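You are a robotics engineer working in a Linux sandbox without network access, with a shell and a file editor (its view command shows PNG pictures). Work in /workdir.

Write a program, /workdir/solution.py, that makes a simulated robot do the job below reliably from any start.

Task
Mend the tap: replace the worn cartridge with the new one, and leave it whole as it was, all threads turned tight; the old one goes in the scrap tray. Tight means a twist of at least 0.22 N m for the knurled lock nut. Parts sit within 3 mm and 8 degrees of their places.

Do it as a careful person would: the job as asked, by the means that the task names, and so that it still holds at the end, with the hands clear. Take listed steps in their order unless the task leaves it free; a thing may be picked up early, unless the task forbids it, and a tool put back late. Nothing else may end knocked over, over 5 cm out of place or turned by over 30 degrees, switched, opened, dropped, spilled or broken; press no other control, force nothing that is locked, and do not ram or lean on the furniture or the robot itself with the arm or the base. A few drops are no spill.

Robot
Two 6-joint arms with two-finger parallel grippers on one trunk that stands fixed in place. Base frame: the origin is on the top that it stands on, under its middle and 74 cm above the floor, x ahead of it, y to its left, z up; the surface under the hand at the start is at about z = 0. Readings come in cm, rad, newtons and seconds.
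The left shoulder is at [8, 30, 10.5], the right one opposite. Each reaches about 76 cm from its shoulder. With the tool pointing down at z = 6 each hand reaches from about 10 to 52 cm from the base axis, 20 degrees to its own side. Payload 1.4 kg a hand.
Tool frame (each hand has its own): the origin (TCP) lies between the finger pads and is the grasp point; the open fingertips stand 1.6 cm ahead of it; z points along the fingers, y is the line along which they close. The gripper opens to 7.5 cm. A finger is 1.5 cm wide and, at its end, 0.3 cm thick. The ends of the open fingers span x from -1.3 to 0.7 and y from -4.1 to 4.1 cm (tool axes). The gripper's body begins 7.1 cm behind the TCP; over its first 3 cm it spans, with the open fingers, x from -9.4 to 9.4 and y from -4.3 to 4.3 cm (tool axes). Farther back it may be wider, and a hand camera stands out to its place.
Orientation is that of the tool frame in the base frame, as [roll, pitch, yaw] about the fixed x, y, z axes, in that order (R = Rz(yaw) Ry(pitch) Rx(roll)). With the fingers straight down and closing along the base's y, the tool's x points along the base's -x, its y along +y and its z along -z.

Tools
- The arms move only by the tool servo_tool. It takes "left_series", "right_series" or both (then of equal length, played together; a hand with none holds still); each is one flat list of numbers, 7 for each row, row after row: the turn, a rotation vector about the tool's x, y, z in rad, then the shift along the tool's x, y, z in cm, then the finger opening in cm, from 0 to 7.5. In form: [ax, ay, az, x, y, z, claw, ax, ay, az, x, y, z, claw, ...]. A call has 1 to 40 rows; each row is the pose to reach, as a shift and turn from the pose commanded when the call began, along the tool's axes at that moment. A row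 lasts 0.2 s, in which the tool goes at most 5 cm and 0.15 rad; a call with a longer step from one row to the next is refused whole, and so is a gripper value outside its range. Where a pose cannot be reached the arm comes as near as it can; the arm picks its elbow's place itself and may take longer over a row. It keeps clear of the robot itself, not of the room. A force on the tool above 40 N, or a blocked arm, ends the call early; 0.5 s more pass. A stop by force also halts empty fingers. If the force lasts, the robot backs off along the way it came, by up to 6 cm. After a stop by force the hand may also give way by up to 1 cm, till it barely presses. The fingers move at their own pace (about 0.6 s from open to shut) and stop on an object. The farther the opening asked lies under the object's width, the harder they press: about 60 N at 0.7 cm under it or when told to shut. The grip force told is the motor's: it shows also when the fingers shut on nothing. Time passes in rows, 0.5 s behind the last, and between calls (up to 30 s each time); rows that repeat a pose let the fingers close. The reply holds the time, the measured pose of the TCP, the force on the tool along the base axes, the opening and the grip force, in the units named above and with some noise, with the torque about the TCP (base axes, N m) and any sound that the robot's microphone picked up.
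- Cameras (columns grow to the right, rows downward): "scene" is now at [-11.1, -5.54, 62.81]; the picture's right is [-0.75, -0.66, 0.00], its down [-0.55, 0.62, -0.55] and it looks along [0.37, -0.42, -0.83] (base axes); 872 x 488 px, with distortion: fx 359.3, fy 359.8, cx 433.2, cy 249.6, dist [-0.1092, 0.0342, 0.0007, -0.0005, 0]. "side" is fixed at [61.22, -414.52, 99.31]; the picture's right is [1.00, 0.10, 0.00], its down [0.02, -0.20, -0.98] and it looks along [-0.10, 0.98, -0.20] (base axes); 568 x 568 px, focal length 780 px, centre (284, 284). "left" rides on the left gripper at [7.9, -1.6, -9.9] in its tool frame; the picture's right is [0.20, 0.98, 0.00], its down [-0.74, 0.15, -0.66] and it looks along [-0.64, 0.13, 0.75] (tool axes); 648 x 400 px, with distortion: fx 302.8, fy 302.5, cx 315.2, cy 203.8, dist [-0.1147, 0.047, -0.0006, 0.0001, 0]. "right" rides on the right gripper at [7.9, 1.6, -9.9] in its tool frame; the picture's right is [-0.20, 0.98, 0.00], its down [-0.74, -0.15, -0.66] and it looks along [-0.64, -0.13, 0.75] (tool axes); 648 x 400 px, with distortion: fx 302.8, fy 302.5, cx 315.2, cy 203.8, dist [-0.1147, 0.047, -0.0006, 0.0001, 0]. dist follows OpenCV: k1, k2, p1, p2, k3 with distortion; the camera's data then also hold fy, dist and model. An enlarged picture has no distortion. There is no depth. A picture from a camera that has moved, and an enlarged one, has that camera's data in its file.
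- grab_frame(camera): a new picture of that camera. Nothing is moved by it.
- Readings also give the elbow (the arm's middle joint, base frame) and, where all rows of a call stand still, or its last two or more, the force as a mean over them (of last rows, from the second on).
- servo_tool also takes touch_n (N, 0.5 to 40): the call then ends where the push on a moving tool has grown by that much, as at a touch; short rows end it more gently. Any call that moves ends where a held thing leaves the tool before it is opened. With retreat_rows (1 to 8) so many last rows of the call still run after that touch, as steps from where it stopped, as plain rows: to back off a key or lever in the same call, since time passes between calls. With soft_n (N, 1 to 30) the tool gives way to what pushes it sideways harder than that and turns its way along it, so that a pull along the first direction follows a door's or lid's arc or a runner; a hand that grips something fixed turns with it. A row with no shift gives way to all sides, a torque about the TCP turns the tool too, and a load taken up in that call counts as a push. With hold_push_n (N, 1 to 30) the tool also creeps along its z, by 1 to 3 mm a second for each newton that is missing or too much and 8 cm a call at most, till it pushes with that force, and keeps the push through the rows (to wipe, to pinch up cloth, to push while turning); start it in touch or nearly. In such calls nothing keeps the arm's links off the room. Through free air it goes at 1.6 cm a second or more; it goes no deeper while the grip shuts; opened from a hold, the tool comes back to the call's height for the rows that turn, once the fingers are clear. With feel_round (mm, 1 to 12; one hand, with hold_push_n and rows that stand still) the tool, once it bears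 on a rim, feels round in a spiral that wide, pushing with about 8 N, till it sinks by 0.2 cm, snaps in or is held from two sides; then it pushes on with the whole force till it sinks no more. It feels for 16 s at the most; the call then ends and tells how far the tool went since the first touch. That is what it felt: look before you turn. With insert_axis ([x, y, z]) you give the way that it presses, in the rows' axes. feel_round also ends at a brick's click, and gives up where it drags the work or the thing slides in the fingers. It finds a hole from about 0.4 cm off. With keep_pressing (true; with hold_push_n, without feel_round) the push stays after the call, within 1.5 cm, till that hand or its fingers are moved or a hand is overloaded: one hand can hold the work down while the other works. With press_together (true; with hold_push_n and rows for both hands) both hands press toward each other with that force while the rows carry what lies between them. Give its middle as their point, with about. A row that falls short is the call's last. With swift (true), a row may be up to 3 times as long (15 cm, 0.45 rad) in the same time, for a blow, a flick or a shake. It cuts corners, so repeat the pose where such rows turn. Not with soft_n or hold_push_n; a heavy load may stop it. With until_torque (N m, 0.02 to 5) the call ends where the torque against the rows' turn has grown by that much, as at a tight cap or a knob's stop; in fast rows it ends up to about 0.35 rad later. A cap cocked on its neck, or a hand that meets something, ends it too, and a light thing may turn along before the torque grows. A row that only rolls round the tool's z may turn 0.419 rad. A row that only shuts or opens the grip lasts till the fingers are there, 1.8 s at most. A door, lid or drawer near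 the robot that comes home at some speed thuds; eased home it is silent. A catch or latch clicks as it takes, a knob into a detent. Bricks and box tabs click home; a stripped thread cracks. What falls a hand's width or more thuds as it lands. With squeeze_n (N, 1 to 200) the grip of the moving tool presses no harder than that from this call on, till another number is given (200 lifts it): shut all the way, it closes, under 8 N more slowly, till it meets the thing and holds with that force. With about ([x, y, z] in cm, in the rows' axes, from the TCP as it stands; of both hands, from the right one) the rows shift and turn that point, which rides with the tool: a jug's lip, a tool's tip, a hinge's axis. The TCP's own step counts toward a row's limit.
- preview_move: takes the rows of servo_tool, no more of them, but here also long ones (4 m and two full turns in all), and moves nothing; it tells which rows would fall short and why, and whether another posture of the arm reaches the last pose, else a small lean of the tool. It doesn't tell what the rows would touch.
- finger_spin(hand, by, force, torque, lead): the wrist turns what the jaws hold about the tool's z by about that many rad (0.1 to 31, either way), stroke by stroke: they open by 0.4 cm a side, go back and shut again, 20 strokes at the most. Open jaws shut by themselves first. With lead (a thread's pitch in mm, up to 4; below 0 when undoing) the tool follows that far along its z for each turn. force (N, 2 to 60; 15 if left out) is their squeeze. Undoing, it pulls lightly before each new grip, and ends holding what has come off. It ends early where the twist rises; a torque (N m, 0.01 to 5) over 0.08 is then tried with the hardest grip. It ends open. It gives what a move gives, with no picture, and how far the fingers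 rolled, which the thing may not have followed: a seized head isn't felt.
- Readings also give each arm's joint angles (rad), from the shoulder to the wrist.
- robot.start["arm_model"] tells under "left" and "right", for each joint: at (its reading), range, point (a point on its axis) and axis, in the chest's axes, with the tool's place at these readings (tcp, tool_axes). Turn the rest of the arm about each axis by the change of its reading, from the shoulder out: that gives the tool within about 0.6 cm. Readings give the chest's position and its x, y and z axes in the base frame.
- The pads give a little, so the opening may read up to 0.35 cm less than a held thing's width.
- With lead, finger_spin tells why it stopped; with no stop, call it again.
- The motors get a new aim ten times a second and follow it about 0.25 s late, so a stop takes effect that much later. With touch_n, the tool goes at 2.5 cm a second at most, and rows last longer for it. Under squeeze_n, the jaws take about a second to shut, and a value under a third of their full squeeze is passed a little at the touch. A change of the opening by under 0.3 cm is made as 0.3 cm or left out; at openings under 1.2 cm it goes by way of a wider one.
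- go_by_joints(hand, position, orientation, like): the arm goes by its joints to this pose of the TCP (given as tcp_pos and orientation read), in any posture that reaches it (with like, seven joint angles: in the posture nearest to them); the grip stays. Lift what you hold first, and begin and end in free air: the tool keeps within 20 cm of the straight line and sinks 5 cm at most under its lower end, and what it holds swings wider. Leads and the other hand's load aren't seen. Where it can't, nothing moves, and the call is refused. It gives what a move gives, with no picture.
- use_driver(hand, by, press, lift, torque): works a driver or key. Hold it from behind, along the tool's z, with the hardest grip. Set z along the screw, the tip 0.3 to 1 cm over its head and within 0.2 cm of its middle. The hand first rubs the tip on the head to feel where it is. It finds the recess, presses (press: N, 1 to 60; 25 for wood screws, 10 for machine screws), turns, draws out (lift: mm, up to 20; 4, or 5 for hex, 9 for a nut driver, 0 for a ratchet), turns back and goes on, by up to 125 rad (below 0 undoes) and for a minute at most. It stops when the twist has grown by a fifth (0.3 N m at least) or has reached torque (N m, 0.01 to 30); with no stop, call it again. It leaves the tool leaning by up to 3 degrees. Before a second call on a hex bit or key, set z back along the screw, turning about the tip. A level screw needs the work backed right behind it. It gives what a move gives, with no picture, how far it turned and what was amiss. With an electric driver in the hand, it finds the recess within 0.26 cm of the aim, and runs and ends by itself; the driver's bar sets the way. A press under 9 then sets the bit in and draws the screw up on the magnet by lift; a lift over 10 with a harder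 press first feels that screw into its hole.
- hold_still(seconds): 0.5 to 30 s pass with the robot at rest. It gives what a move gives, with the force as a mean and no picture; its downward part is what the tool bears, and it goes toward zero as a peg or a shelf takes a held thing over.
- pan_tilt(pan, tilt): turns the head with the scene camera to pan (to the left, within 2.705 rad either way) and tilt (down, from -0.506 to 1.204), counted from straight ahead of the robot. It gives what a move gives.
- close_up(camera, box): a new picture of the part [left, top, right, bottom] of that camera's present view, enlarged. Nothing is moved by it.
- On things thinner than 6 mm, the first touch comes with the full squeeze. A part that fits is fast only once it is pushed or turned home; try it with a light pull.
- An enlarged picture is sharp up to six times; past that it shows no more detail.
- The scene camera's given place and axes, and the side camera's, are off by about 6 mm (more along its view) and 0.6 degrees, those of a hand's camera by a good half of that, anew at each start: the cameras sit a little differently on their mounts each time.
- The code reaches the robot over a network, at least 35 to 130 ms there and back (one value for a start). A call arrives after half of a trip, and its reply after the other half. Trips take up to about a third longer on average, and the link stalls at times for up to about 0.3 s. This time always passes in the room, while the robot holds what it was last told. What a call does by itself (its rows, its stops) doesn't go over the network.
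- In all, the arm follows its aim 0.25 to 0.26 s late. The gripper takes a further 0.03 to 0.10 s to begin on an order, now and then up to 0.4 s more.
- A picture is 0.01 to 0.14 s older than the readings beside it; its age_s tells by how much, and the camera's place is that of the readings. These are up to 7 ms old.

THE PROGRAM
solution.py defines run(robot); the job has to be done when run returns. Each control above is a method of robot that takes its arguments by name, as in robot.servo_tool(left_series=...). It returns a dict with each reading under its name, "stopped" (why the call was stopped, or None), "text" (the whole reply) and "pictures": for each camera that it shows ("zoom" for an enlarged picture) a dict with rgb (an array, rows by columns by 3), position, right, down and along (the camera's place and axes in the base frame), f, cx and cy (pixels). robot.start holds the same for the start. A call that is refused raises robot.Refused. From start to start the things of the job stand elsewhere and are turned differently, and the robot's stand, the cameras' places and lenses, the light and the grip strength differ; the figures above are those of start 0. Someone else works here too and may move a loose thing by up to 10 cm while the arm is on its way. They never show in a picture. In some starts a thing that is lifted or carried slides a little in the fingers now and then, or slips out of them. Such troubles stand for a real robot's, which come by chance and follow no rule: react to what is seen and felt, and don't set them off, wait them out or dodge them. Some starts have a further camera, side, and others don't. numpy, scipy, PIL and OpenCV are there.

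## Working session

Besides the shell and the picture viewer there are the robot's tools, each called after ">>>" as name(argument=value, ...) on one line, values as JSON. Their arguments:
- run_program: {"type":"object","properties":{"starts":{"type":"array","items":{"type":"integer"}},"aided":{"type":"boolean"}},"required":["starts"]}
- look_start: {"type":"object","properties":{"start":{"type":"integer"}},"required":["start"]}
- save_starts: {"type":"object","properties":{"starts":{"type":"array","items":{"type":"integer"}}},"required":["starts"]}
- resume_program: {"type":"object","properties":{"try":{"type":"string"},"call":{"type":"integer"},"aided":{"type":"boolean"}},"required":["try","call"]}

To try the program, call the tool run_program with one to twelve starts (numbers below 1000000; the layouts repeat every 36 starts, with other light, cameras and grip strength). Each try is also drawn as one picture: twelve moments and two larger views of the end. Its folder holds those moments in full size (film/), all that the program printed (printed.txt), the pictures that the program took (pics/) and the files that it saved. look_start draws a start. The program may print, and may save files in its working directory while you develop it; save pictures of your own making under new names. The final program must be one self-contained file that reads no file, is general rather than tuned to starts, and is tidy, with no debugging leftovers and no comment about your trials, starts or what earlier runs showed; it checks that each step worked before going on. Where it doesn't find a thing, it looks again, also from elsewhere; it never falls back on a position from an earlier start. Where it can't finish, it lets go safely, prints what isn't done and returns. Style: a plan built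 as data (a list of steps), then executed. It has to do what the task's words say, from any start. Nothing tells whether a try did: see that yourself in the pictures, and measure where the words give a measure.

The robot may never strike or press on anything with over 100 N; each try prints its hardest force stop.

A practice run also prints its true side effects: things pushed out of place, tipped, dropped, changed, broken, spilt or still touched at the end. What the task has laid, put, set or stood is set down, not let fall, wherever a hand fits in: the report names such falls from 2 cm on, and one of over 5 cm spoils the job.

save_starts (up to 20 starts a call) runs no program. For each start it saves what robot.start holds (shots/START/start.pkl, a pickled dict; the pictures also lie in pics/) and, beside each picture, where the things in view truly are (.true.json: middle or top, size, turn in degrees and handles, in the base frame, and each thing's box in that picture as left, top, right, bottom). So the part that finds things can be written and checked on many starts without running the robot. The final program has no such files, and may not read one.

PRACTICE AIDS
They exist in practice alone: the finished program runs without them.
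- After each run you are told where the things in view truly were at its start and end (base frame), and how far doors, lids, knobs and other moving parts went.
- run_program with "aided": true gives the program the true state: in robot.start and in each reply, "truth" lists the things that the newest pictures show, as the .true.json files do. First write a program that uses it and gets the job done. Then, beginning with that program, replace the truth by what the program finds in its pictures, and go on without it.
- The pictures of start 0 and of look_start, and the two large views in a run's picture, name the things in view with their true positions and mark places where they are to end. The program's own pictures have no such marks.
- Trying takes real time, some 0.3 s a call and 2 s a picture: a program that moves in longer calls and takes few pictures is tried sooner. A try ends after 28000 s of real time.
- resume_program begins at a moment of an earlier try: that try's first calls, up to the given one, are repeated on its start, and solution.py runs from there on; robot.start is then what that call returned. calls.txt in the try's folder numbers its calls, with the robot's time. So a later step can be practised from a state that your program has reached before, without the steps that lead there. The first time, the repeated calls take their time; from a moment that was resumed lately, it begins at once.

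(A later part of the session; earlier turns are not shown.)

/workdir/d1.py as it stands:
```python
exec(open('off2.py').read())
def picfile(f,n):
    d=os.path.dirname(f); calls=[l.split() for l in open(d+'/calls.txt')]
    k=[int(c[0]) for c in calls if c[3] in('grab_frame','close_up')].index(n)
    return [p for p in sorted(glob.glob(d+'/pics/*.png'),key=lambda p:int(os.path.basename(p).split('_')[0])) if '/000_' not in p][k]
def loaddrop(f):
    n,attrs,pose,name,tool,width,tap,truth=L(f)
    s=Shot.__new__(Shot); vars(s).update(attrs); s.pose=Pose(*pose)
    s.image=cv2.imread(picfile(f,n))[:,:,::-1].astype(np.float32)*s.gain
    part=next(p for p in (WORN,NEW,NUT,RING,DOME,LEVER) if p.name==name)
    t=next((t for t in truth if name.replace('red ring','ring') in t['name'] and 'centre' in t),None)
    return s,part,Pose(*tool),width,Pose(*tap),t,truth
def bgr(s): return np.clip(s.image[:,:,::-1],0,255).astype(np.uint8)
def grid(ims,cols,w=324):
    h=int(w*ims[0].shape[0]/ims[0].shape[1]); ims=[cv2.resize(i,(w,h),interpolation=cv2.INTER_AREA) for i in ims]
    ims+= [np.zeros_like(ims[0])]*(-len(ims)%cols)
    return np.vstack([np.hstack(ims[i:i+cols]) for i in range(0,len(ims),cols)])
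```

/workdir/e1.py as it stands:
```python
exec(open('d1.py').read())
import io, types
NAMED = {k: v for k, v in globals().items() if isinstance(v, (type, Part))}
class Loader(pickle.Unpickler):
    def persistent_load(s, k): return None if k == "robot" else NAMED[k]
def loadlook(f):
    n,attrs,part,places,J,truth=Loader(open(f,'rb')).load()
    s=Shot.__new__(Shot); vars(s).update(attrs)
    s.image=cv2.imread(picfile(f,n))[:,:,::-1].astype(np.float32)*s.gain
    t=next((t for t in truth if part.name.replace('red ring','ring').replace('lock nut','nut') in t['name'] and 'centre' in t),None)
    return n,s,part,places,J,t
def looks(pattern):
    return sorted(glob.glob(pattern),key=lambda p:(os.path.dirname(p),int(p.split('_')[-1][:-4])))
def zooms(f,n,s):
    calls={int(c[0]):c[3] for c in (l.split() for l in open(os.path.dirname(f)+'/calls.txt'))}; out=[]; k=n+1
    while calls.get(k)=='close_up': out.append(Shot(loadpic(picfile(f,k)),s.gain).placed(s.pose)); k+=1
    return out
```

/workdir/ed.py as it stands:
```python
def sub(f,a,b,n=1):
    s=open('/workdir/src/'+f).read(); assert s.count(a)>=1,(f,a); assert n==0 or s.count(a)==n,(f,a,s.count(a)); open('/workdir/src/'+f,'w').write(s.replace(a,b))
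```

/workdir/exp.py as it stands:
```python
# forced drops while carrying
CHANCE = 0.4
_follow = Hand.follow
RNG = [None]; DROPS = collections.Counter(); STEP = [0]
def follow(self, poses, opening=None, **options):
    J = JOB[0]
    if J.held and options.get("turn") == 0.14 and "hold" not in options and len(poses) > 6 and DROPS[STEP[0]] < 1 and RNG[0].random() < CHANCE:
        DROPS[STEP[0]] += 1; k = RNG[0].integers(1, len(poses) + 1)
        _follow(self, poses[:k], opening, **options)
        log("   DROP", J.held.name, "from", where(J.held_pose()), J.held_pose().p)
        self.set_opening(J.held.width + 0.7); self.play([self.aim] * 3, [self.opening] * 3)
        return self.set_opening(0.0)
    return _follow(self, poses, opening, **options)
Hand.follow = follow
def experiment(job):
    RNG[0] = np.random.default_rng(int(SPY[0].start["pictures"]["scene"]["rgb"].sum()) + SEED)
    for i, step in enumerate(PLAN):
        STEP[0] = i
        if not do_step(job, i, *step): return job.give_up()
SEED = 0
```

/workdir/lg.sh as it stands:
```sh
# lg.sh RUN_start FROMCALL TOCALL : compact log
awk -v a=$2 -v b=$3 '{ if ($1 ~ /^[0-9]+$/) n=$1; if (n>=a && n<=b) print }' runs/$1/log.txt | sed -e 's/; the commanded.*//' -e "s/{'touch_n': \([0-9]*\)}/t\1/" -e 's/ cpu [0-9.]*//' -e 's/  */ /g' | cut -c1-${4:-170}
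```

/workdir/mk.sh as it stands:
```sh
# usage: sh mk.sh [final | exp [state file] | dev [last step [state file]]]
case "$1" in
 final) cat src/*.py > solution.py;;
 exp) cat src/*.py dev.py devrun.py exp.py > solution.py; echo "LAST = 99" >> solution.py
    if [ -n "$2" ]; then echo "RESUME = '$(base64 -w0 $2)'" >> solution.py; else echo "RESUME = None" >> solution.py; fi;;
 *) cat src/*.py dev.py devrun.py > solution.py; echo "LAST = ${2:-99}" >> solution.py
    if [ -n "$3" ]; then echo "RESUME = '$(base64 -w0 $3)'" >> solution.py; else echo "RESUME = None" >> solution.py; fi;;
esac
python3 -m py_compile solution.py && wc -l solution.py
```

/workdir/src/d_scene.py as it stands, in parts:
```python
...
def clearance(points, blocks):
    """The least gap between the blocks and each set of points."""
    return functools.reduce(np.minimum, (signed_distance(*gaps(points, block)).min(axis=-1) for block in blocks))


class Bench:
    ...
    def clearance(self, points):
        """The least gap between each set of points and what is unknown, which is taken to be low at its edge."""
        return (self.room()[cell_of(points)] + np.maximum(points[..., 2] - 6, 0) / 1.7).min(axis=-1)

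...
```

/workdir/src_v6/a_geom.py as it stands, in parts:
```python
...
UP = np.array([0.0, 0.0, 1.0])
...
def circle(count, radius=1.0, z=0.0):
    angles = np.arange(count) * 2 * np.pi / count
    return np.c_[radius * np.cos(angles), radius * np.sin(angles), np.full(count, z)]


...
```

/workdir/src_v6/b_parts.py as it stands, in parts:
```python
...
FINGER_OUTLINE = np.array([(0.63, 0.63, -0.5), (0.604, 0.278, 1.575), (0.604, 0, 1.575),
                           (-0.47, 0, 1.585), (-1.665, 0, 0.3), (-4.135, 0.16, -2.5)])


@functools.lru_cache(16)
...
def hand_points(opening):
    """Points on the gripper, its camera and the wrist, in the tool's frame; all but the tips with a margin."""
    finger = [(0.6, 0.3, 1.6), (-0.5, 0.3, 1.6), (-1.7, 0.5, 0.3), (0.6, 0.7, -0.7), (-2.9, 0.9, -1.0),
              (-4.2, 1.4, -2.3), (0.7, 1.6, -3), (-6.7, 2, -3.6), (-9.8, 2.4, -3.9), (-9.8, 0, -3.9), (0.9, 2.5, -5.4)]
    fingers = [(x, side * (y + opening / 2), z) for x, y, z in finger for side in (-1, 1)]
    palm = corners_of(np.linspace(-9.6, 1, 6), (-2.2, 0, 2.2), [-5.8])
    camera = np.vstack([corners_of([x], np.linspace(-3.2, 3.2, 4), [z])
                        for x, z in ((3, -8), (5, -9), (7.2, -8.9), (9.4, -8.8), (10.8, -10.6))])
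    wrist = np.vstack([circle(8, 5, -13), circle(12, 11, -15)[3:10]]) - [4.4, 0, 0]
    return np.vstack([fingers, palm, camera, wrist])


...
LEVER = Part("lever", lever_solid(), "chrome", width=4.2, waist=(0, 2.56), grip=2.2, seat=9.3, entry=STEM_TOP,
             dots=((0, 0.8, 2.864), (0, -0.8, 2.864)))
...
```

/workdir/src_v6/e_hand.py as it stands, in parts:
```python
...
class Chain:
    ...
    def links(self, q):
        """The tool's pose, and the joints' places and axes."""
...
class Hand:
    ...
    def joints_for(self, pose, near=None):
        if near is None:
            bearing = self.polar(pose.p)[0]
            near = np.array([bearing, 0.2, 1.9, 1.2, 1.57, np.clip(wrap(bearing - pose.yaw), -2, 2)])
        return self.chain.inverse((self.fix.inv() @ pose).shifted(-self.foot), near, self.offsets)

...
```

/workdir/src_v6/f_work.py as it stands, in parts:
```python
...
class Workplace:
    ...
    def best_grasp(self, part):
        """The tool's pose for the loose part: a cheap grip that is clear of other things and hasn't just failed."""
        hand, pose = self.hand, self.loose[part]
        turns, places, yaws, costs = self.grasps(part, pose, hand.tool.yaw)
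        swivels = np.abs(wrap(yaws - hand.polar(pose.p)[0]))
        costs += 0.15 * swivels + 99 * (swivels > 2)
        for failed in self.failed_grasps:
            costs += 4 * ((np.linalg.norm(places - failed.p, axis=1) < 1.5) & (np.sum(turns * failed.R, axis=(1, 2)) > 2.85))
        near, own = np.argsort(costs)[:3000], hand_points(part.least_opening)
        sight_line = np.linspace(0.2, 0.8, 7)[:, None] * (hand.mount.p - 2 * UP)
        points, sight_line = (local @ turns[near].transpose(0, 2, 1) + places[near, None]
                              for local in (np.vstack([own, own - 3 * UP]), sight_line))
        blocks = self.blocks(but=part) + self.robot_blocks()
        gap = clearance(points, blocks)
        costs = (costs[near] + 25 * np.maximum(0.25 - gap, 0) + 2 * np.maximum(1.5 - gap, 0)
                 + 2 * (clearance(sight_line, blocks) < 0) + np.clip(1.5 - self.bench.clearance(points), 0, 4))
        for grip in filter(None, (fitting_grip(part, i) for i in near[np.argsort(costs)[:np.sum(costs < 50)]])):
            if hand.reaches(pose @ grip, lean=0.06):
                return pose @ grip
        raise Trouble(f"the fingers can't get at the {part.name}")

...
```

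```bash
cd /workdir; for s in 4 7 54 11; do echo "--- $s"; grep -E "DROP|spot |MOVED|laid|!!|bear_out" runs/039_start$s/log.txt | sed -e 's/ cpu [0-9.]*//' -e 's/  */ /g' | cut -c1-130; done
```

```text
--- 4
 spot lever at [16. -3.5 0. ] r 28 swivel 0.00 lean [0. 0.] part tilt 0 room 3.8
 DROP lever [16.01 -2.92 9.76]
 MOVED#27 tap lever [14.7, -6.0, 12.1] -> [10.1, -10.8, 1.9] -23.0 1
 bear_out True [ 9.97 -10.34 1.64] [-12.02 12.58 -0.26] yaw 66.1 tilt 0.0 TRUE [10.1, -10.8, 1.9] yaw -23.0 tilt 0
 spot lever at [16. -3.5 0. ] r 28 swivel -0.30 lean [ 0. -1.] part tilt 0 room 3.7
 DROP lever [15.89 -2.7 11.78]
 MOVED#54 tap lever [15.0, -6.1, 13.9] -> [6.1, -5.8, 1.4] 148.0 175
 bear_out True [ 5.96 -5.42 1.23] [-15.5 17.4 2.79] yaw -122.2 tilt 174.5 TRUE [6.1, -5.8, 1.4] yaw 148.0 tilt 175
 spot lever at [17.5 -3.5 0. ] r 28 swivel 0.00 lean [ 5. -54.] part tilt 90 room 2.1
 laid {'lever': 'TRUE [21.4, -4.2, 1.7] yaw 156.0 tilt 90'}
 spot lever at [22. -0.5 0. ] r 33 swivel -0.60 lean [ 2. -48.] part tilt 18 room 2.9
 laid {'lever': 'TRUE [25.3, -2.4, 1.9] yaw 68.0 tilt 0'}
 bear_out True [25.08 -2.08 1.84] [-1.62 18.94 -0.07] yaw 158.5 tilt 0.0 TRUE [25.3, -2.4, 1.9] yaw 68.0 tilt 0
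 spot lever at [ 29.5 -36.5 0. ] r 25 swivel -1.50 lean [ 0. -3.] part tilt 0 room 3.4
 DROP lever [ 31.83 -36.74 11.58]
 MOVED#141 tap lever [33.5, -33.0, 11.8] -> [34.7, -34.9, 1.9] 144.0 0
 bear_out True [ 34.49 -34.83 2.07] [ 9.04 -17.93 0.17] yaw -126.2 tilt 0.0 TRUE [34.7, -34.9, 1.9] yaw 144.0 tilt 0
 spot lever at [ 32.5 -11. 0. ] r 32 swivel -0.90 lean [0. 1.] part tilt 0 room 1.9
 DROP lever [ 31.97 -11.12 8.56]
 MOVED#168 tap lever [28.7, -9.8, 10.2] -> [41.1, -4.8, 1.4] -44.0 175
 bear_out False TRUE [41.1, -4.8, 1.4] yaw -44.0 tilt 175
 bear_out True [41.05 -4.5 1.28] [15.08 12.6 2.85] yaw 46.3 tilt 174.7 TRUE [41.1, -4.8, 1.4] yaw -44.0 tilt 175
 spot lever at [17.5 -2. 0. ] r 30 swivel 0.00 lean [ -0. -55.] part tilt 90 room 2.4
 laid {'lever': 'TRUE [21.5, -2.7, 1.7] yaw 158.0 tilt 90'}
 spot lever at [22. -0.5 0. ] r 33 swivel -0.60 lean [ -3. -48.] part tilt 18 room 2.8
 laid {'lever': 'TRUE [25.4, -2.6, 1.9] yaw 63.0 tilt 0'}
 spot lever at [ 29.5 -36.5 0. ] r 25 swivel -1.50 lean [-1. -0.] part tilt 0 room 3.3
 DROP lever [ 30.01 -35.86 8.69]
 MOVED#268 tap lever [30.8, -33.6, 11.6] -> [29.1, -31.1, 1.9] -150.0 0
 bear_out True [ 29.1 -31.02 1.76] [ 7.51 -14.31 -0.14] yaw -59.3 tilt 0.0 TRUE [29.1, -31.1, 1.9] yaw -150.0 tilt 0
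 spot lever at [16. -3.5 0. ] r 28 swivel -0.30 lean [-0. -1.] part tilt 0 room 3.7
 laid {'lever': 'TRUE [15.1, -7.0, 1.9] yaw -23.0 tilt 0'}
--- 7
 spot lever at [16. -3.5 0. ] r 27 swivel 0.00 lean [0. 0.] part tilt 0 room 3.5
 DROP lever [16.33 -2.77 8.68]
 MOVED#27 tap lever [14.6, -7.0, 9.4] -> [17.9, -9.6, 1.8] 136.0 167
 bear_out True [18.05 -9.2 1.6 ] [-3.29 13.47 3.06] yaw -132.4 tilt 166.2 TRUE [17.8, -9.6, 1.7] yaw 137.0 tilt 166
 spot lever at [17.5 -3.5 0. ] r 28 swivel 0.00 lean [ 5. -48.] part tilt 90 room 2.1
 laid {'lever': 'TRUE [21.6, -3.7, 1.7] yaw 159.0 tilt 90'}
 bear_out True [21.68 -3.3 1.64] [-5.87 15.86 2.08] yaw -113.5 tilt 89.6 TRUE [21.6, -3.7, 1.7] yaw 159.0 tilt 90
 spot lever at [20.5 -0.5 0. ] r 32 swivel 0.00 lean [ -2. -14.] part tilt 90 room 4.4
 laid {'lever': 'TRUE [24.0, -2.0, 1.7] yaw 156.0 tilt 90'}
 spot lever at [22. -0.5 0. ] r 32 swivel -0.60 lean [ 3. -48.] part tilt 18 room 3.0
 laid {'lever': 'TRUE [25.4, -2.6, 1.9] yaw 66.0 tilt 0'}
 spot lever at [ 37. -29. 0.] r 30 swivel -1.80 lean [ 0. -1.] part tilt 0 room 3.5
 DROP lever [ 39.52 -28.15 11.27]
 MOVED#158 tap lever [41.1, -25.4, 13.1] -> [43.3, -29.3, 1.9] 103.0 0
 bear_out True [ 43.35 -29.04 1.82] [ 16.29 -10.1 -0.09] yaw -167.4 tilt 0.0 TRUE [43.3, -29.3, 1.9] yaw 103.0 tilt 0
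 spot lever at [ 35.5 -29. 0. ] r 28 swivel -1.20 lean [ 0. 21.] part tilt 0 room 3.3
 DROP lever [ 36.52 -29.1 10.42]
 MOVED#185 new cartridge [33.3, -19.9, 3.8] -> [29.9, -15.4, 3.8] 128.0 0
 MOVED#185 tap lever [38.4, -26.7, 12.4] -> [33.4, -19.2, 1.4] -45.0 175
 bear_out True [ 33.48 -19.11 1.28] [ 7.27 -2.01 2.85] yaw 45.4 tilt 174.6 TRUE [33.4, -19.2, 1.4] yaw -45.0 tilt 175
 spot lever at [ 34. -30.5 0. ] r 27 swivel 0.30 lean [-3. -1.] part tilt 175 room 3.4
 laid {'lever': 'TRUE [37.0, -28.9, 1.4] yaw -62.0 tilt 175'}
 spot lever at [23.5 -0.5 0. ] r 33 swivel -0.60 lean [ 3. -53.] part tilt 90 room 3.3
 MOVED#247 tap lever [22.7, 2.5, 3.0] -> [22.0, 3.4, 1.7] 118.0 90
 laid {'lever': 'TRUE [22.0, 3.4, 1.7] yaw 118.0 tilt 90'}
 bear_out True [22.31 3.62 1.89] [-1.41 19.36 2.27] yaw -150.6 tilt 89.7 TRUE [22.0, 3.4, 1.7] yaw 118.0 tilt 90
 spot lever at [23.5 -0.5 0. ] r 33 swivel -0.30 lean [ 2. -50.] part tilt 18 room 2.5
 laid {'lever': 'TRUE [22.7, 2.6, 1.9] yaw -174.0 tilt 0'}
 spot lever at [23.5 -0.5 0. ] r 33 swivel 0.00 lean [ 0. -1.] part tilt 0 room 3.8
 DROP lever [23.99 0.62 10.33]
 MOVED#310 tap lever [20.6, -1.7, 11.4] -> [17.5, -0.8, 1.7] -128.0 90
 bear_out True [17.64 -0.24 1.59] [-2.32 21.05 2.03] yaw -35.9 tilt 89.7 TRUE [17.5, -0.8, 1.7] yaw -128.0 tilt 90
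 spot lever at [ 34. -30.5 0. ] r 27 swivel -0.60 lean [ 1. 32.] part tilt 18 room 1.9
 laid {'lever': 'TRUE [30.8, -32.5, 1.9] yaw -75.0 tilt 0'}
 bear_out True [ 30.85 -32.43 1.67] [ 10.65 -11.88 -0.24] yaw 13.8 tilt 0.0 TRUE [30.8, -32.5, 1.9] yaw -75.0 tilt 0
 spot lever at [ 35.5 -30.5 0. ] r 28 swivel 0.60 lean [-0. 1.] part tilt 0 room 3.0
 DROP lever [ 35.97 -30.89 10.79]
 MOVED#381 tap lever [33.3, -32.3, 13.5] -> [28.5, -31.9, 1.9] -52.0 0
 bear_out True [ 28.49 -31.75 1.64] [ 7.65 -9.88 -0.26] yaw 37.8 tilt 0.0 TRUE [28.5, -31.9, 1.9] yaw -52.0 tilt 0
--- 54
 spot lever at [26.5 5.5 0. ] r 33 swivel -0.30 lean [-0. 0.] part tilt 0 room 3.3
 DROP lever [26.71 4.84 10.04]
 MOVED#28 tap lever [24.7, 7.6, 11.8] -> [31.5, -4.5, 1.4] -153.0 175
 bear_out True [31.49 -3.98 1.19] [ 16.22 -11.27 2.8 ] yaw -63.0 tilt 175.3 TRUE [31.5, -4.5, 1.4] yaw -153.0 tilt 175
!! TROUBLE the hand met something on its way
 MOVED#41 leaflet [52.5, 8.9, 13.3] -> [53.2, 8.8, 13.3] -88.0 0
 spot lever at [26.5 29.5 0. ] r 22 swivel -1.20 lean [ -1. -54.] part tilt 90 room 1.1
 laid {'lever': 'TRUE [23.2, 27.1, 1.7] yaw 19.0 tilt 90'}
 spot lever at [29.5 25. 0. ] r 25 swivel -1.20 lean [ -2. -50.] part tilt 18 room 3.5
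 laid {'lever': 'TRUE [26.9, 22.1, 1.9] yaw -42.0 tilt 0'}
 bear_out True [26.98 22.77 1.77] [15.67 14.8 -0.13] yaw 47.8 tilt 0.0 TRUE [26.9, 22.1, 1.9] yaw -42.0 tilt 0
 MOVED#98 tap lever [26.9, 22.1, 1.9] -> [23.5, 27.3, 1.9] -59.0 0
 MOVED#99 tap lever [23.5, 27.3, 1.9] -> [22.9, 28.2, 1.9] -60.0 0
 MOVED#100 tap lever [22.9, 28.2, 1.9] -> [21.2, 30.9, 1.9] -65.0 0
 bear_out True [21.39 31.56 1.73] [10.9 22.42 -0.18] yaw 24.4 tilt 0.0 TRUE [21.2, 30.9, 1.9] yaw -65.0 tilt 0
 spot lever at [26.5 4. 0. ] r 34 swivel 0.30 lean [1. 1.] part tilt 0 room 2.9
 DROP lever [27.01 3.38 8.37]
 MOVED#134 tap lever [25.3, 5.9, 10.3] -> [21.4, 5.1, 1.9] -167.0 2
 bear_out True [21.61 5.6 1.68] [ 8.73 -8.43 -0.22] yaw -77.6 tilt 0.0 TRUE [21.4, 5.0, 1.9] yaw -167.0 tilt 0
 spot lever at [26.5 5.5 0. ] r 33 swivel -0.30 lean [0. 0.] part tilt 0 room 3.3
 DROP lever [27.49 4.79 9.36]
 MOVED#161 tap lever [25.1, 7.9, 9.9] -> [28.4, 10.8, 1.4] 59.0 174
 bear_out True [28.64 11.6 1.3 ] [18.13 -0.92 2.84] yaw 148.4 tilt 174.2 TRUE [28.4, 10.8, 1.4] yaw 59.0 tilt 175
 spot lever at [22. 35.5 0. ] r 18 swivel 1.20 lean [1. 1.] part tilt 175 room 4.0
 laid {'lever': 'TRUE [21.9, 31.0, 1.4] yaw -179.0 tilt 175'}
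 spot lever at [26.5 29.5 0. ] r 22 swivel -1.20 lean [ -1. -53.] part tilt 90 room 1.1
 laid {'lever': 'TRUE [23.2, 27.2, 1.7] yaw 19.0 tilt 90'}
 spot lever at [29.5 25. 0. ] r 25 swivel -1.20 lean [ -2. -50.] part tilt 18 room 3.4
 laid {'lever': 'TRUE [27.0, 22.3, 1.9] yaw -46.0 tilt 0'}
 spot lever at [26.5 5.5 0. ] r 33 swivel -0.30 lean [0. 1.] part tilt 0 room 3.3
 DROP lever [26.43 4.46 10.97]
 MOVED#263 tap lever [24.1, 7.5, 11.9] -> [22.6, 7.2, 1.3] -149.0 28
 MOVED#264 tap lever [22.6, 7.2, 1.3] -> [23.3, 6.7, 1.9] -154.0 0
 bear_out True [23.63 7.27 1.73] [11.55 -6.47 -0.17] yaw -63.8 tilt 0.0 TRUE [23.3, 6.7, 1.9] yaw -154.0 tilt 0
 spot lever at [26.5 5.5 0. ] r 33 swivel -0.30 lean [ 0. -1.] part tilt 0 room 3.3
 DROP lever [26.88 5.2 8.11]
 MOVED#290 tap lever [24.9, 7.6, 10.3] -> [25.0, 10.7, 1.9] -160.0 0
 bear_out True [25.3 11.38 1.74] [12.87 -2.51 -0.17] yaw -69.8 tilt 0.0 TRUE [25.0, 10.7, 1.9] yaw -160.0 tilt 0
--- 11
 spot lever at [ 34. -14. 0.] r 32 swivel 0.60 lean [0. 0.] part tilt 0 room 2.4
 DROP lever [ 34.59 -14.08 8.6 ]
 MOVED#27 tap lever [32.7, -17.0, 11.2] -> [29.0, -20.0, 1.2] -29.0 23
 MOVED#28 tap lever [29.0, -20.0, 1.2] -> [29.5, -19.4, 1.9] -23.0 0
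 bear_out True [ 29.89 -18.94 1.76] [ 7.49 -6.08 -0.15] yaw 67.4 tilt 0.0 TRUE [29.5, -19.4, 1.9] yaw -23.0 tilt 0
 spot lever at [34. -9.5 0. ] r 34 swivel 0.30 lean [-0. 1.] part tilt 0 room 2.2
 DROP lever [34.55 -9.41 9.34]
 MOVED#54 tap lever [34.7, -13.2, 11.4] -> [31.0, -19.4, 1.4] -168.0 175
 bear_out True [ 31.32 -18.96 1.36] [ 6.67 -5.78 2.91] yaw -75.8 tilt 174.4 TRUE [31.0, -19.4, 1.4] yaw -168.0 tilt 175
 spot lever at [ 34. -14. 0.] r 32 swivel 0.60 lean [ 5. -1.] part tilt 175 room 2.2
 laid {'lever': 'TRUE [37.3, -15.9, 1.4] yaw -110.0 tilt 175'}
 spot lever at [ 34. -11. 0.] r 33 swivel 0.60 lean [ -1. -55.] part tilt 90 room 1.5
 laid {'lever': 'TRUE [37.4, -12.7, 1.4] yaw -115.0 tilt 175'}
 spot lever at [ 7. -11. 0.] r 19 swivel -0.60 lean [-3. 39.] part tilt 90 room 0.9
 laid {'lever': 'TRUE [9.4, -14.3, 1.7] yaw -37.0 tilt 90'}
 spot lever at [ 34. -12.5 0. ] r 33 swivel 0.60 lean [10. 28.] part tilt 90 room 2.0
 MOVED#168 tap lever [36.8, -15.0, 2.6] -> [37.5, -15.3, 1.7] -24.0 90
 laid {'lever': 'TRUE [37.5, -15.3, 1.7] yaw -24.0 tilt 90'}
 spot lever at [ 23.5 -27.5 0. ] r 17 swivel 0.00 lean [-1. 28.] part tilt 12 room 1.4
 MOVED#193 tap lever [23.2, -31.5, 2.2] -> [22.6, -31.5, 1.9] -25.0 0
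 laid {'lever': 'TRUE [22.6, -31.5, 1.9] yaw -25.0 tilt 0'}
 bear_out True [ 22.58 -31.04 1.73] [ 0.22 -18.19 -0.17] yaw 65.2 tilt 0.0 TRUE [22.6, -31.5, 1.9] yaw -25.0 tilt 0
 spot lever at [ 34. -14. 0.] r 32 swivel 0.60 lean [-0. 0.] part tilt 0 room 2.4
 DROP lever [ 34.76 -13.79 11.56]
 MOVED#223 tap lever [32.8, -17.0, 13.6] -> [28.3, -24.4, 1.9] -44.0 3
 bear_out False TRUE [28.3, -24.2, 1.9] yaw -47.0 tilt 0
 bear_out False TRUE [28.3, -24.2, 1.9] yaw -47.0 tilt 0
 bear_out True [ 28.58 -24.02 1.69] [ 7.41 -12.05 -0.22] yaw 42.1 tilt 0.0 TRUE [28.3, -24.2, 1.9] yaw -47.0 tilt 0
 spot lever at [ 35.5 -14. 0. ] r 33 swivel 0.90 lean [-1. 1.] part tilt 0 room 3.0
 DROP lever [ 35.7 -12.84 11.01]
 MOVED#286 tap lever [33.9, -17.0, 11.4] -> [29.7, -17.2, 1.8] 151.0 169
 bear_out True [ 30.07 -16.68 1.67] [ 8.2 -3.78 2.97] yaw -118.5 tilt 170.0 TRUE [29.7, -17.1, 1.8] yaw 151.0 tilt 169
 spot lever at [ 23.5 -27.5 0. ] r 17 swivel 0.90 lean [ 2. -3.] part tilt 175 room 1.0
 laid {'lever': 'TRUE [23.1, -31.9, 1.4] yaw 179.0 tilt 175'}
 spot lever at [ 11.5 -48.5 0. ] r 19 swivel -1.50 lean [-0. 0.] part tilt 175 room 3.3
 laid {'lever': 'TRUE [15.0, -47.7, 1.4] yaw -70.0 tilt 175'}
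 spot lever at [19. 5.5 0. ] r 38 swivel -0.30 lean [ 24. -49.] part tilt 90 room 1.5
 laid {'lever': 'TRUE [15.8, 7.6, 1.7] yaw 144.0 tilt 90'}
 bear_out True [15.97 7.92 1.54] [-5.91 14.02 1.99] yaw -123.1 tilt 89.6 TRUE [15.8, 7.6, 1.7] yaw 144.0 tilt 90
 spot lever at [ 31. -24.5 0. ] r 25 swivel 0.30 lean [ 2. -53.] part tilt 18 room 1.7
 laid {'lever': 'TRUE [31.2, -21.5, 1.9] yaw 172.0 tilt 0'}
 bear_out True [ 31.27 -21.34 1.72] [ 7. -15.23 -0.19] yaw -98.1 tilt 0.0 TRUE [31.2, -21.5, 1.9] yaw 172.0 tilt 0
 spot lever at [ 34. -14. 0.] r 32 swivel 0.90 lean [-0. 1.] part tilt 0 room 2.3
 DROP lever [ 33.89 -13.23 10.28]
 MOVED#430 tap lever [31.9, -17.0, 11.5] -> [31.0, -17.0, 1.7] -79.0 90
 bear_out False TRUE [31.0, -17.0, 1.7] yaw -79.0 tilt 90
 bear_out False TRUE [31.0, -17.0, 1.7] yaw -79.0 tilt 90
 bear_out False TRUE [31.0, -17.0, 1.7] yaw -79.0 tilt 90
 bear_out False TRUE [31.0, -17.0, 1.7] yaw -79.0 tilt 90
 bear_out True [ 31.26 -16.48 1.59] [ 8.78 -3.11 2.08] yaw 4.1 tilt 90.8 TRUE [31.0, -17.0, 1.7] yaw -79.0 tilt 90
 spot lever at [ 34. -12.5 0. ] r 33 swivel 0.60 lean [-2. 5.] part tilt 90 room 1.9
 laid {'lever': 'TRUE [36.6, -14.8, 1.7] yaw -24.0 tilt 90'}
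 spot lever at [ 23.5 -27.5 0. ] r 17 swivel 0.00 lean [-1. 30.] part tilt 12 room 1.3
 MOVED#567 tap lever [23.0, -31.4, 2.3] -> [22.3, -31.6, 1.9] -26.0 0
 laid {'lever': 'TRUE [22.3, -31.6, 1.9] yaw -26.0 tilt 0'}
```

```bash
cd /workdir; sh lg.sh 039_start54 27 43 200; echo ......; sh lg.sh 039_start54 84 104 200
```

```text
27 t32 n2 [12.95 -5.61 12.34] yaw-1.15 tilt [ 1.3 -1.7] F [ 3.7 -5.9 1.1] Tz 0.01 w 4.11 40.9 
 DROP lever [26.71 4.84 10.04]
 MOVED#28 tap lever [24.7, 7.6, 11.8] -> [31.5, -4.5, 1.4] -153.0 175
28 t34 n2 [12.97 -5.64 12.33] yaw-1.15 tilt [ 1.5 -1.7] F [ 1.3 -2.8 -0.1] Tz 0.0 w 4.92 0.1 {'heard': 'thud'}
29 t35 n2 [12.95 -5.59 12.35] yaw-1.15 tilt [ 1.5 -1.7] F [ 3.8 -5.1 1.4] Tz 0.0 w 7.5 0.1 
== 20 again 0 call 29 real 68
30 t37 n9 [ 8.53 -2.22 16.09] yaw-0.26 tilt [ 1. -0.9] F [ 3.2 -4. 2.4] Tz 0.0 w 7.5 0.1 
 see#31 False [0. 0. 0.] [0. 0. 0.]
 sightings#32 lever around [24.84 7.93 0. ] reach 14 TRUE [31.5, -4.5, 1.4] yaw -153.0 tilt 175
 0.75*1.00 [31.5 -4. 1.3] tilt 175 | 0.38*1.00 [32.1 -4.5 1.8] tilt 88 | 0.39*0.62 [30.7 -2.6 4.2] tilt 67 | 0.35*0.63 [30.5 -2.6 4.1] tilt 114
33 t44 n12 [16.79 2.13 16.17] yaw-1.50 tilt [ 1.8 -1.4] F [-4.5 2.5 -3.3] Tz 0.07 w 7.5 0.1 
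 sightings#35 lever around [31.47 -4.01 1.31] reach 3.5 TRUE [31.5, -4.5, 1.4] yaw -153.0 tilt 175
 0.79*1.00 [31.5 -4. 1.2] tilt 175 | 0.25*1.00 [31.9 -3. 1.6] tilt 90 | 0.24*1.00 [31.7 -2.9 1.6] tilt 90 | 0.35*0.66 [31.1 -3.6 1.8] tilt 78
 agreed 0.78*1.00 [31.5 -4. 1.2] t175 | 0.77*1.00 [31.5 -4. 1.3] t175 | 0.24*1.00 [32.1 -4.5 1.8] t88 | 0.24*1.00 [31.7 -2.9 1.6] t90
 bear_out True [31.49 -3.98 1.19] [ 16.22 -11.27 2.8 ] yaw -63.0 tilt 175.3 TRUE [31.5, -4.5, 1.4] yaw -153.0 tilt 175
 grasp lever at [30.28 -0.39 3.09] swivel 1.46 lean [ 5. 37.] grip angle 144
36 t51 n20 [18.4 -9.69 8.19] yaw0.58 tilt [-25.6 -21.7] F [-3.5 1.6 -1.6] Tz 0.02 w 6.15 0.1 row 20 (left hand): the arm was blocked
!! TROUBLE the hand met something on its way
== 20 again 1 call 36 real 97
 grasp lever at [30.28 -0.39 3.09] swivel 1.46 lean [ 5. 37.] grip angle 144
37 t52 n2 [18.14 -9.45 7.86] yaw0.58 tilt [-26.3 -21.4] F [-4.2 1. 2.7] Tz -0.04 w 6.15 0.0 
 fit#39 lever sup 0.89 tap [ 15.87 -11.44 3.01] yaw -62.5 tilt 175.5 | tool [-0.45 -0.05 5.69] [-33.2 0.1] moved 0.43
 grasp lever at [29.93 -0.55 3.29] swivel 1.47 lean [ 4. 37.] grip angle 144
40 t54 n1 [17.76 -9.54 7.63] yaw0.57 tilt [-26.8 -21.1] F [ 4.6 -1.4 1.8] Tz -0.05 w 6.15 0.1 {'the left forearm leant on something, up to 6 N': ''}
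 MOVED#41 leaflet [52.5, 8.9, 13.3] -> [53.2, 8.8, 13.3] -88.0 0
41 t55 n5 [17.88 -9.75 6.43] yaw0.58 tilt [-26.5 -21.4] F [-1.4 0. 3.6] Tz -0.05 w 6.15 0.1 t11 {'the left forearm leant on something, up to 8 N': ''}
42 t58 n8 [ 16.79 -10.57 3.95] yaw0.58 tilt [-26.6 -21.2] F [ 3. -0.2 1.5] Tz -0.07 w 6.15 0.1 t11 {'the left forearm leant on something, up to 7 N': ''}
 fit#44 lever sup 0.86 tap [ 15.77 -11.65 3.05] yaw -63.1 tilt 176.0 | tool [ 0.62 -0.28 1.59] [-33.7 0.1] moved 0.24
......
84 t115 n12 [15.39 17.36 7.48] yaw-1.42 tilt [ 8.1 -43.7] F [ 0.4 0.2 -4.2] Tz -0.02 w 6.24 0.1 
 fit#86 lever sup 0.40 tap [15.88 13.38 -1.12] yaw 38.8 tilt 0.4 | tool [ 4.12 -0.46 8.53] [-44.4 2.7] moved 1.32
 fit#87 lever sup 0.42 tap [15.65 12.48 -1.34] yaw 38.3 tilt 0.8 | tool [ 3.74 -0.83 9.33] [-44.6 3.1] moved 2.19
 laid {'lever': 'TRUE [26.9, 22.1, 1.9] yaw -42.0 tilt 0'}
88 t119 n17 [10.39 11.19 16.03] yaw0.24 tilt [1.1 1.4] F [-3. 0.8 -1.9] Tz -0.02 w 7.5 0.0 
 sightings#94 lever around [26.89 22.66 0. ] reach 14 TRUE [26.9, 22.1, 1.9] yaw -42.0 tilt 0
 0.66*1.00 [27. 22.8 1.8] tilt 0 | 0.66*1.00 [27. 22.8 1.8] tilt 0 | 0.66*1.00 [27. 22.8 1.8] tilt 0 | 0.66*1.00 [27. 22.8 1.8] tilt 0
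95 t127 n11 [11.66 14.39 16.16] yaw-0.93 tilt [0.9 1.4] F [ 2.9 -0.6 2.5] Tz 0.06 w 7.5 0.0 
 sightings#97 lever around [26.98 22.76 1.75] reach 3.5 TRUE [26.9, 22.1, 1.9] yaw -42.0 tilt 0
 0.81*1.00 [27. 22.7 1.8] tilt 0 | 0.81*1.00 [27. 22.7 1.8] tilt 0 | 0.80*1.00 [27. 22.7 1.8] tilt 0 | 0.80*1.00 [27. 22.7 1.8] tilt 0
 agreed 0.75*1.00 [27. 22.8 1.8] t0 | 0.75*1.00 [27. 22.8 1.8] t0 | 0.75*1.00 [27. 22.8 1.8] t0 | 0.75*1.00 [27. 22.8 1.8] t0
 bear_out True [26.98 22.77 1.77] [15.67 14.8 -0.13] yaw 47.8 tilt 0.0 TRUE [26.9, 22.1, 1.9] yaw -42.0 tilt 0
 TRUTH lever TRUE [26.9, 22.1, 1.9] yaw -42.0 tilt 0
 grasp lever at [29.36 25.37 2.07] swivel 0.83 lean [-0. -0.] grip angle 0
 MOVED#98 tap lever [26.9, 22.1, 1.9] -> [23.5, 27.3, 1.9] -59.0 0
98 t132 n15 [15.54 14.83 7.53] yaw0.61 tilt [-0.1 1.6] F [0. 0. 2.2] Tz -0.03 w 6.15 0.0 
 MOVED#99 tap lever [23.5, 27.3, 1.9] -> [22.9, 28.2, 1.9] -60.0 0
 MOVED#100 tap lever [22.9, 28.2, 1.9] -> [21.2, 30.9, 1.9] -65.0 0
 fit#100 lever sup 0.05 tap [15.1 15.21 0.18] yaw 48.0 tilt 0.0 | tool [0.25 0.39 7.36] [-0.8 1.4] moved 0.77
 fit#101 lever sup 0.03 tap [18.15 15.01 0.61] yaw 45.5 tilt 0.0 | tool [-2.15 -1.51 6.92] [-0.8 1.3] moved 2.60
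102 t134 n7 [10.62 11.21 15.97] yaw0.27 tilt [0.9 1.2] F [ 3.8 -1.5 2.2] Tz 0.01 w 7.47 0.2 
 sightings#108 lever around [26.98 22.77 0. ] reach 14 TRUE [21.2, 30.9, 1.9] yaw -65.0 tilt 0
 0.67*1.00 [21.4 31.5 1.7] tilt 1 | 0.51*1.00 [21.4 31.7 1.7] tilt 0 | 0.39*1.00 [21.8 32.6 1.6] tilt 174 | 0.38*0.68 [21.8 32.8 0.6] tilt 29
 0.51*1.00 [17.7 30.4 1.3] tilt 10 | 0.40*0.62 [19.2 31.1 4.3] tilt 66 | 0.35*0.66 [18.2 30.5 2.1] tilt 36 | 0.33*0.62 [18.8 33.1 4.2] tilt 62
```

```bash
cd /workdir; ls runs/039_start54/film/; ls runs/039_start54/ | grep map | head -3; python3 - <<'E'
exec(open('e1.py').read())
import pickle
s=pickle.load(open('shots/18/start.pkl','rb')) if __import__('os').path.exists('shots/18/start.pkl') else None
print(s is not None)
m=s['arm_model']['left']; print(np.round(m['point'],1), np.round(m['axis'],2), m['tcp'], np.round(m['tool_axes'],2), m['at'], sep='\n')
E
cat shots/18/pics/*scene*.true.json | python3 -c "
import json,sys
d=json.load(sys.stdin)
for t in (d if isinstance(d,list) else d.get('things',d)):
    if 'leaflet' in str(t): print(t)"
```

```text
00_0s.png
01_12s.png
02_35s.png
03_62s.png
04_86s.png
05_105s.png
06_134s.png
07_173s.png
08_218s.png
09_257s.png
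10_308s.png
11_377s.png
map_004.png
map_013.png
map_022.png
True
[[ 6.  30.  -4.1]
 [ 8.  30.   0. ]
 [ 8.  30.   0. ]
 [19.1 29.9 24. ]
 [44.2 29.8 26.6]
 [48.2 29.8 19.2]
 [44.2 29.8 15.6]]
[[ 0.    0.   -1.  ]
 [ 0.    1.    0.  ]
 [ 0.    0.    0.  ]
 [ 0.    1.    0.  ]
 [ 0.    1.    0.  ]
 [ 1.   -0.    0.01]
 [-0.01  0.01  1.  ]]
[39.94, 29.63, 2.5]
[[-1.   -0.01 -0.01]
 [-0.01  1.   -0.01]
 [ 0.01 -0.01 -1.  ]]
[0.00471, 0.43267, 0.0, 1.27514, 1.42628, 1.56137, 0.01117]
{'name': 'leaflet', 'centre': [52.2, 8.9, 13.3], 'size': [42.0, 19.3, 26.5], 'yaw': -89.0, 'tilt': 0, 'foot_top_z': [0.0, 26.5], 'box': [221, -9, 458, 149]}
```

View /workdir/runs/039_start54/film.png

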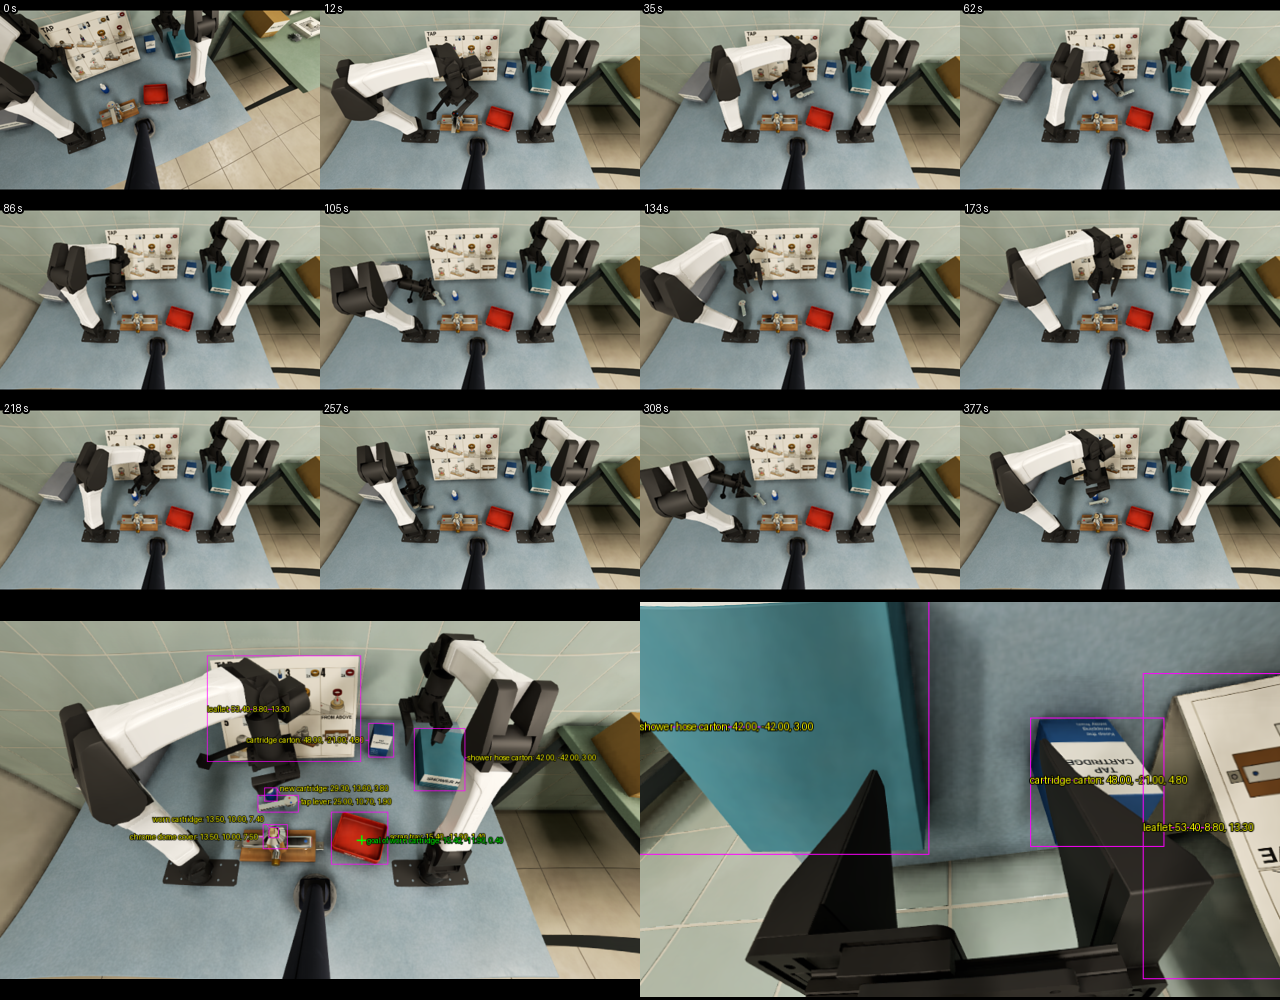

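```bash
cd /workdir; cat e1.py; ls runs/039_start54/state*; python3 - <<'E'
exec(open('e1.py').read())
i,n,J=Loader(open('runs/039_start54/state_20_36.pkl','rb')).load()
g=J.best_grasp(LEVER); pts=g@hand_points(5.2); print(g.p)
c=np.array([J.bench.clearance(p[None]) for p in pts]); k=np.argsort(c)[:6]; print(np.c_[k,pts[k],c[k]], len(pts))
q=J.hand.joints_for(g); print(J.hand.chain.links(q)[1])
E
```

```text
exec(open('d1.py').read())
import io, types
NAMED = {k: v for k, v in globals().items() if isinstance(v, (type, Part))}
class Loader(pickle.Unpickler):
    def persistent_load(s, k): return None if k == "robot" else NAMED[k]
def loadlook(f):
    n,attrs,part,places,J,truth=Loader(open(f,'rb')).load()
    s=Shot.__new__(Shot); vars(s).update(attrs)
    s.image=cv2.imread(picfile(f,n))[:,:,::-1].astype(np.float32)*s.gain
    t=next((t for t in truth if part.name.replace('red ring','ring').replace('lock nut','nut') in t['name'] and 'centre' in t),None)
    return n,s,part,places,J,t
def looks(pattern):
    return sorted(glob.glob(pattern),key=lambda p:(os.path.dirname(p),int(p.split('_')[-1][:-4])))
def zooms(f,n,s):
    calls={int(c[0]):c[3] for c in (l.split() for l in open(os.path.dirname(f)+'/calls.txt'))}; out=[]; k=n+1
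    while calls.get(k)=='close_up': out.append(Shot(loadpic(picfile(f,k)),s.gain).placed(s.pose)); k+=1
    return out
runs/039_start54/state_00_0.pkl
runs/039_start54/state_01_13.pkl
runs/039_start54/state_02_13.pkl
runs/039_start54/state_20_29.pkl
runs/039_start54/state_20_36.pkl
runs/039_start54/state_21_135.pkl
runs/039_start54/state_22_162.pkl
runs/039_start54/state_23_264.pkl
runs/039_start54/state_24_291.pkl
[30.277 -0.389  3.089]
[[72.    49.987  6.178  7.283 -6.745]
 [71.    48.047 11.365  5.957 -5.5  ]
 [73.    49.339  1.218 10.003 -4.316]
 [ 0.    30.68  -3.659  2.402 -2.121]
 [70.    44.041 15.389  6.38  -1.276]
 [ 2.    31.452 -3.225  1.749 -1.118]] 75
[[ 6.    30.     6.4  ]
 [ 7.717 28.975 10.49 ]
 [23.925 19.3   28.952]
 [44.364  7.109 20.588]
 [45.753  6.292 12.359]
 [40.713  6.813 10.821]]
```

```bash
cd /workdir; python3 - <<'E'
from ed import sub
sub('b_parts.py', """    wrist = np.vstack([circle(8, 5, -13), circle(12, 11, -15)[3:10]]) - [4.4, 0, 0]
    return np.vstack([fingers, palm, camera, wrist])
""", """    return np.vstack([fingers, palm, camera, WRIST])
""")
sub('b_parts.py', """                           (-0.47, 0, 1.585), (-1.665, 0, 0.3), (-4.135, 0.16, -2.5)])
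""", """                           (-0.47, 0, 1.585), (-1.665, 0, 0.3), (-4.135, 0.16, -2.5)])
WRIST = np.vstack([circle(8, 5, -13), circle(12, 11, -15)[3:10], circle(6, 6, -26)]) - [4.4, 0, 0]
""")
sub('f_work.py', """        points, sight_line = (local @ turns[near].transpose(0, 2, 1) + places[near, None]
                              for local in (np.vstack([own, own - 3 * UP]), sight_line))
""", """        points, sight_line, wrist = (local @ turns[near].transpose(0, 2, 1) + places[near, None]
                                     for local in (np.vstack([own, own - 3 * UP]), sight_line, WRIST))
""")
sub('f_work.py', """                 + 2 * (clearance(sight_line, blocks) < 0) + np.clip(1.5 - self.bench.clearance(points), 0, 4))
""", """                 + 2 * (clearance(sight_line, blocks) < 0) + np.clip(1.5 - self.bench.clearance(points), 0, 4)
                 + np.clip(-4 * self.bench.clearance(wrist), 0, 20))
""")
E
python3 - <<'E'
exec(open('e1.py').read())
i,n,J=Loader(open('runs/039_start54/state_20_36.pkl','rb')).load()
g=J.best_grasp(LEVER); pts=g@hand_points(5.2); print(g.p, np.degrees(np.arccos(-g.R[2,2])))
c=np.array([J.bench.clearance(p[None]) for p in pts]); k=np.argsort(c)[:3]; print(np.c_[k,pts[k],c[k]], len(pts))
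E
sed -n '/^def hand_points/,/^def cartridge_body/p' src/b_parts.py
```

```text
[29.734 -0.507  2.386] 20.739001710186646
[[ 2.    27.611 -2.739  1.069  0.5  ]
 [ 4.    27.733 -3.419  2.71   0.5  ]
 [ 8.    27.676 -4.19   4.351  0.5  ]] 81
def hand_points(opening):
    """Points on the gripper, its camera and the wrist, in the tool's frame; all but the tips with a margin."""
    finger = [(0.6, 0.3, 1.6), (-0.5, 0.3, 1.6), (-1.7, 0.5, 0.3), (0.6, 0.7, -0.7), (-2.9, 0.9, -1.0),
              (-4.2, 1.4, -2.3), (0.7, 1.6, -3), (-6.7, 2, -3.6), (-9.8, 2.4, -3.9), (-9.8, 0, -3.9), (0.9, 2.5, -5.4)]
    fingers = [(x, side * (y + opening / 2), z) for x, y, z in finger for side in (-1, 1)]
    palm = corners_of(np.linspace(-9.6, 1, 6), (-2.2, 0, 2.2), [-5.8])
    camera = np.vstack([corners_of([x], np.linspace(-3.2, 3.2, 4), [z])
                        for x, z in ((3, -8), (5, -9), (7.2, -8.9), (9.4, -8.8), (10.8, -10.6))])
    return np.vstack([fingers, palm, camera, WRIST])


def cartridge_body():
```

```bash
cd /workdir; sh mk.sh dev
```

```text
2308 solution.py
```

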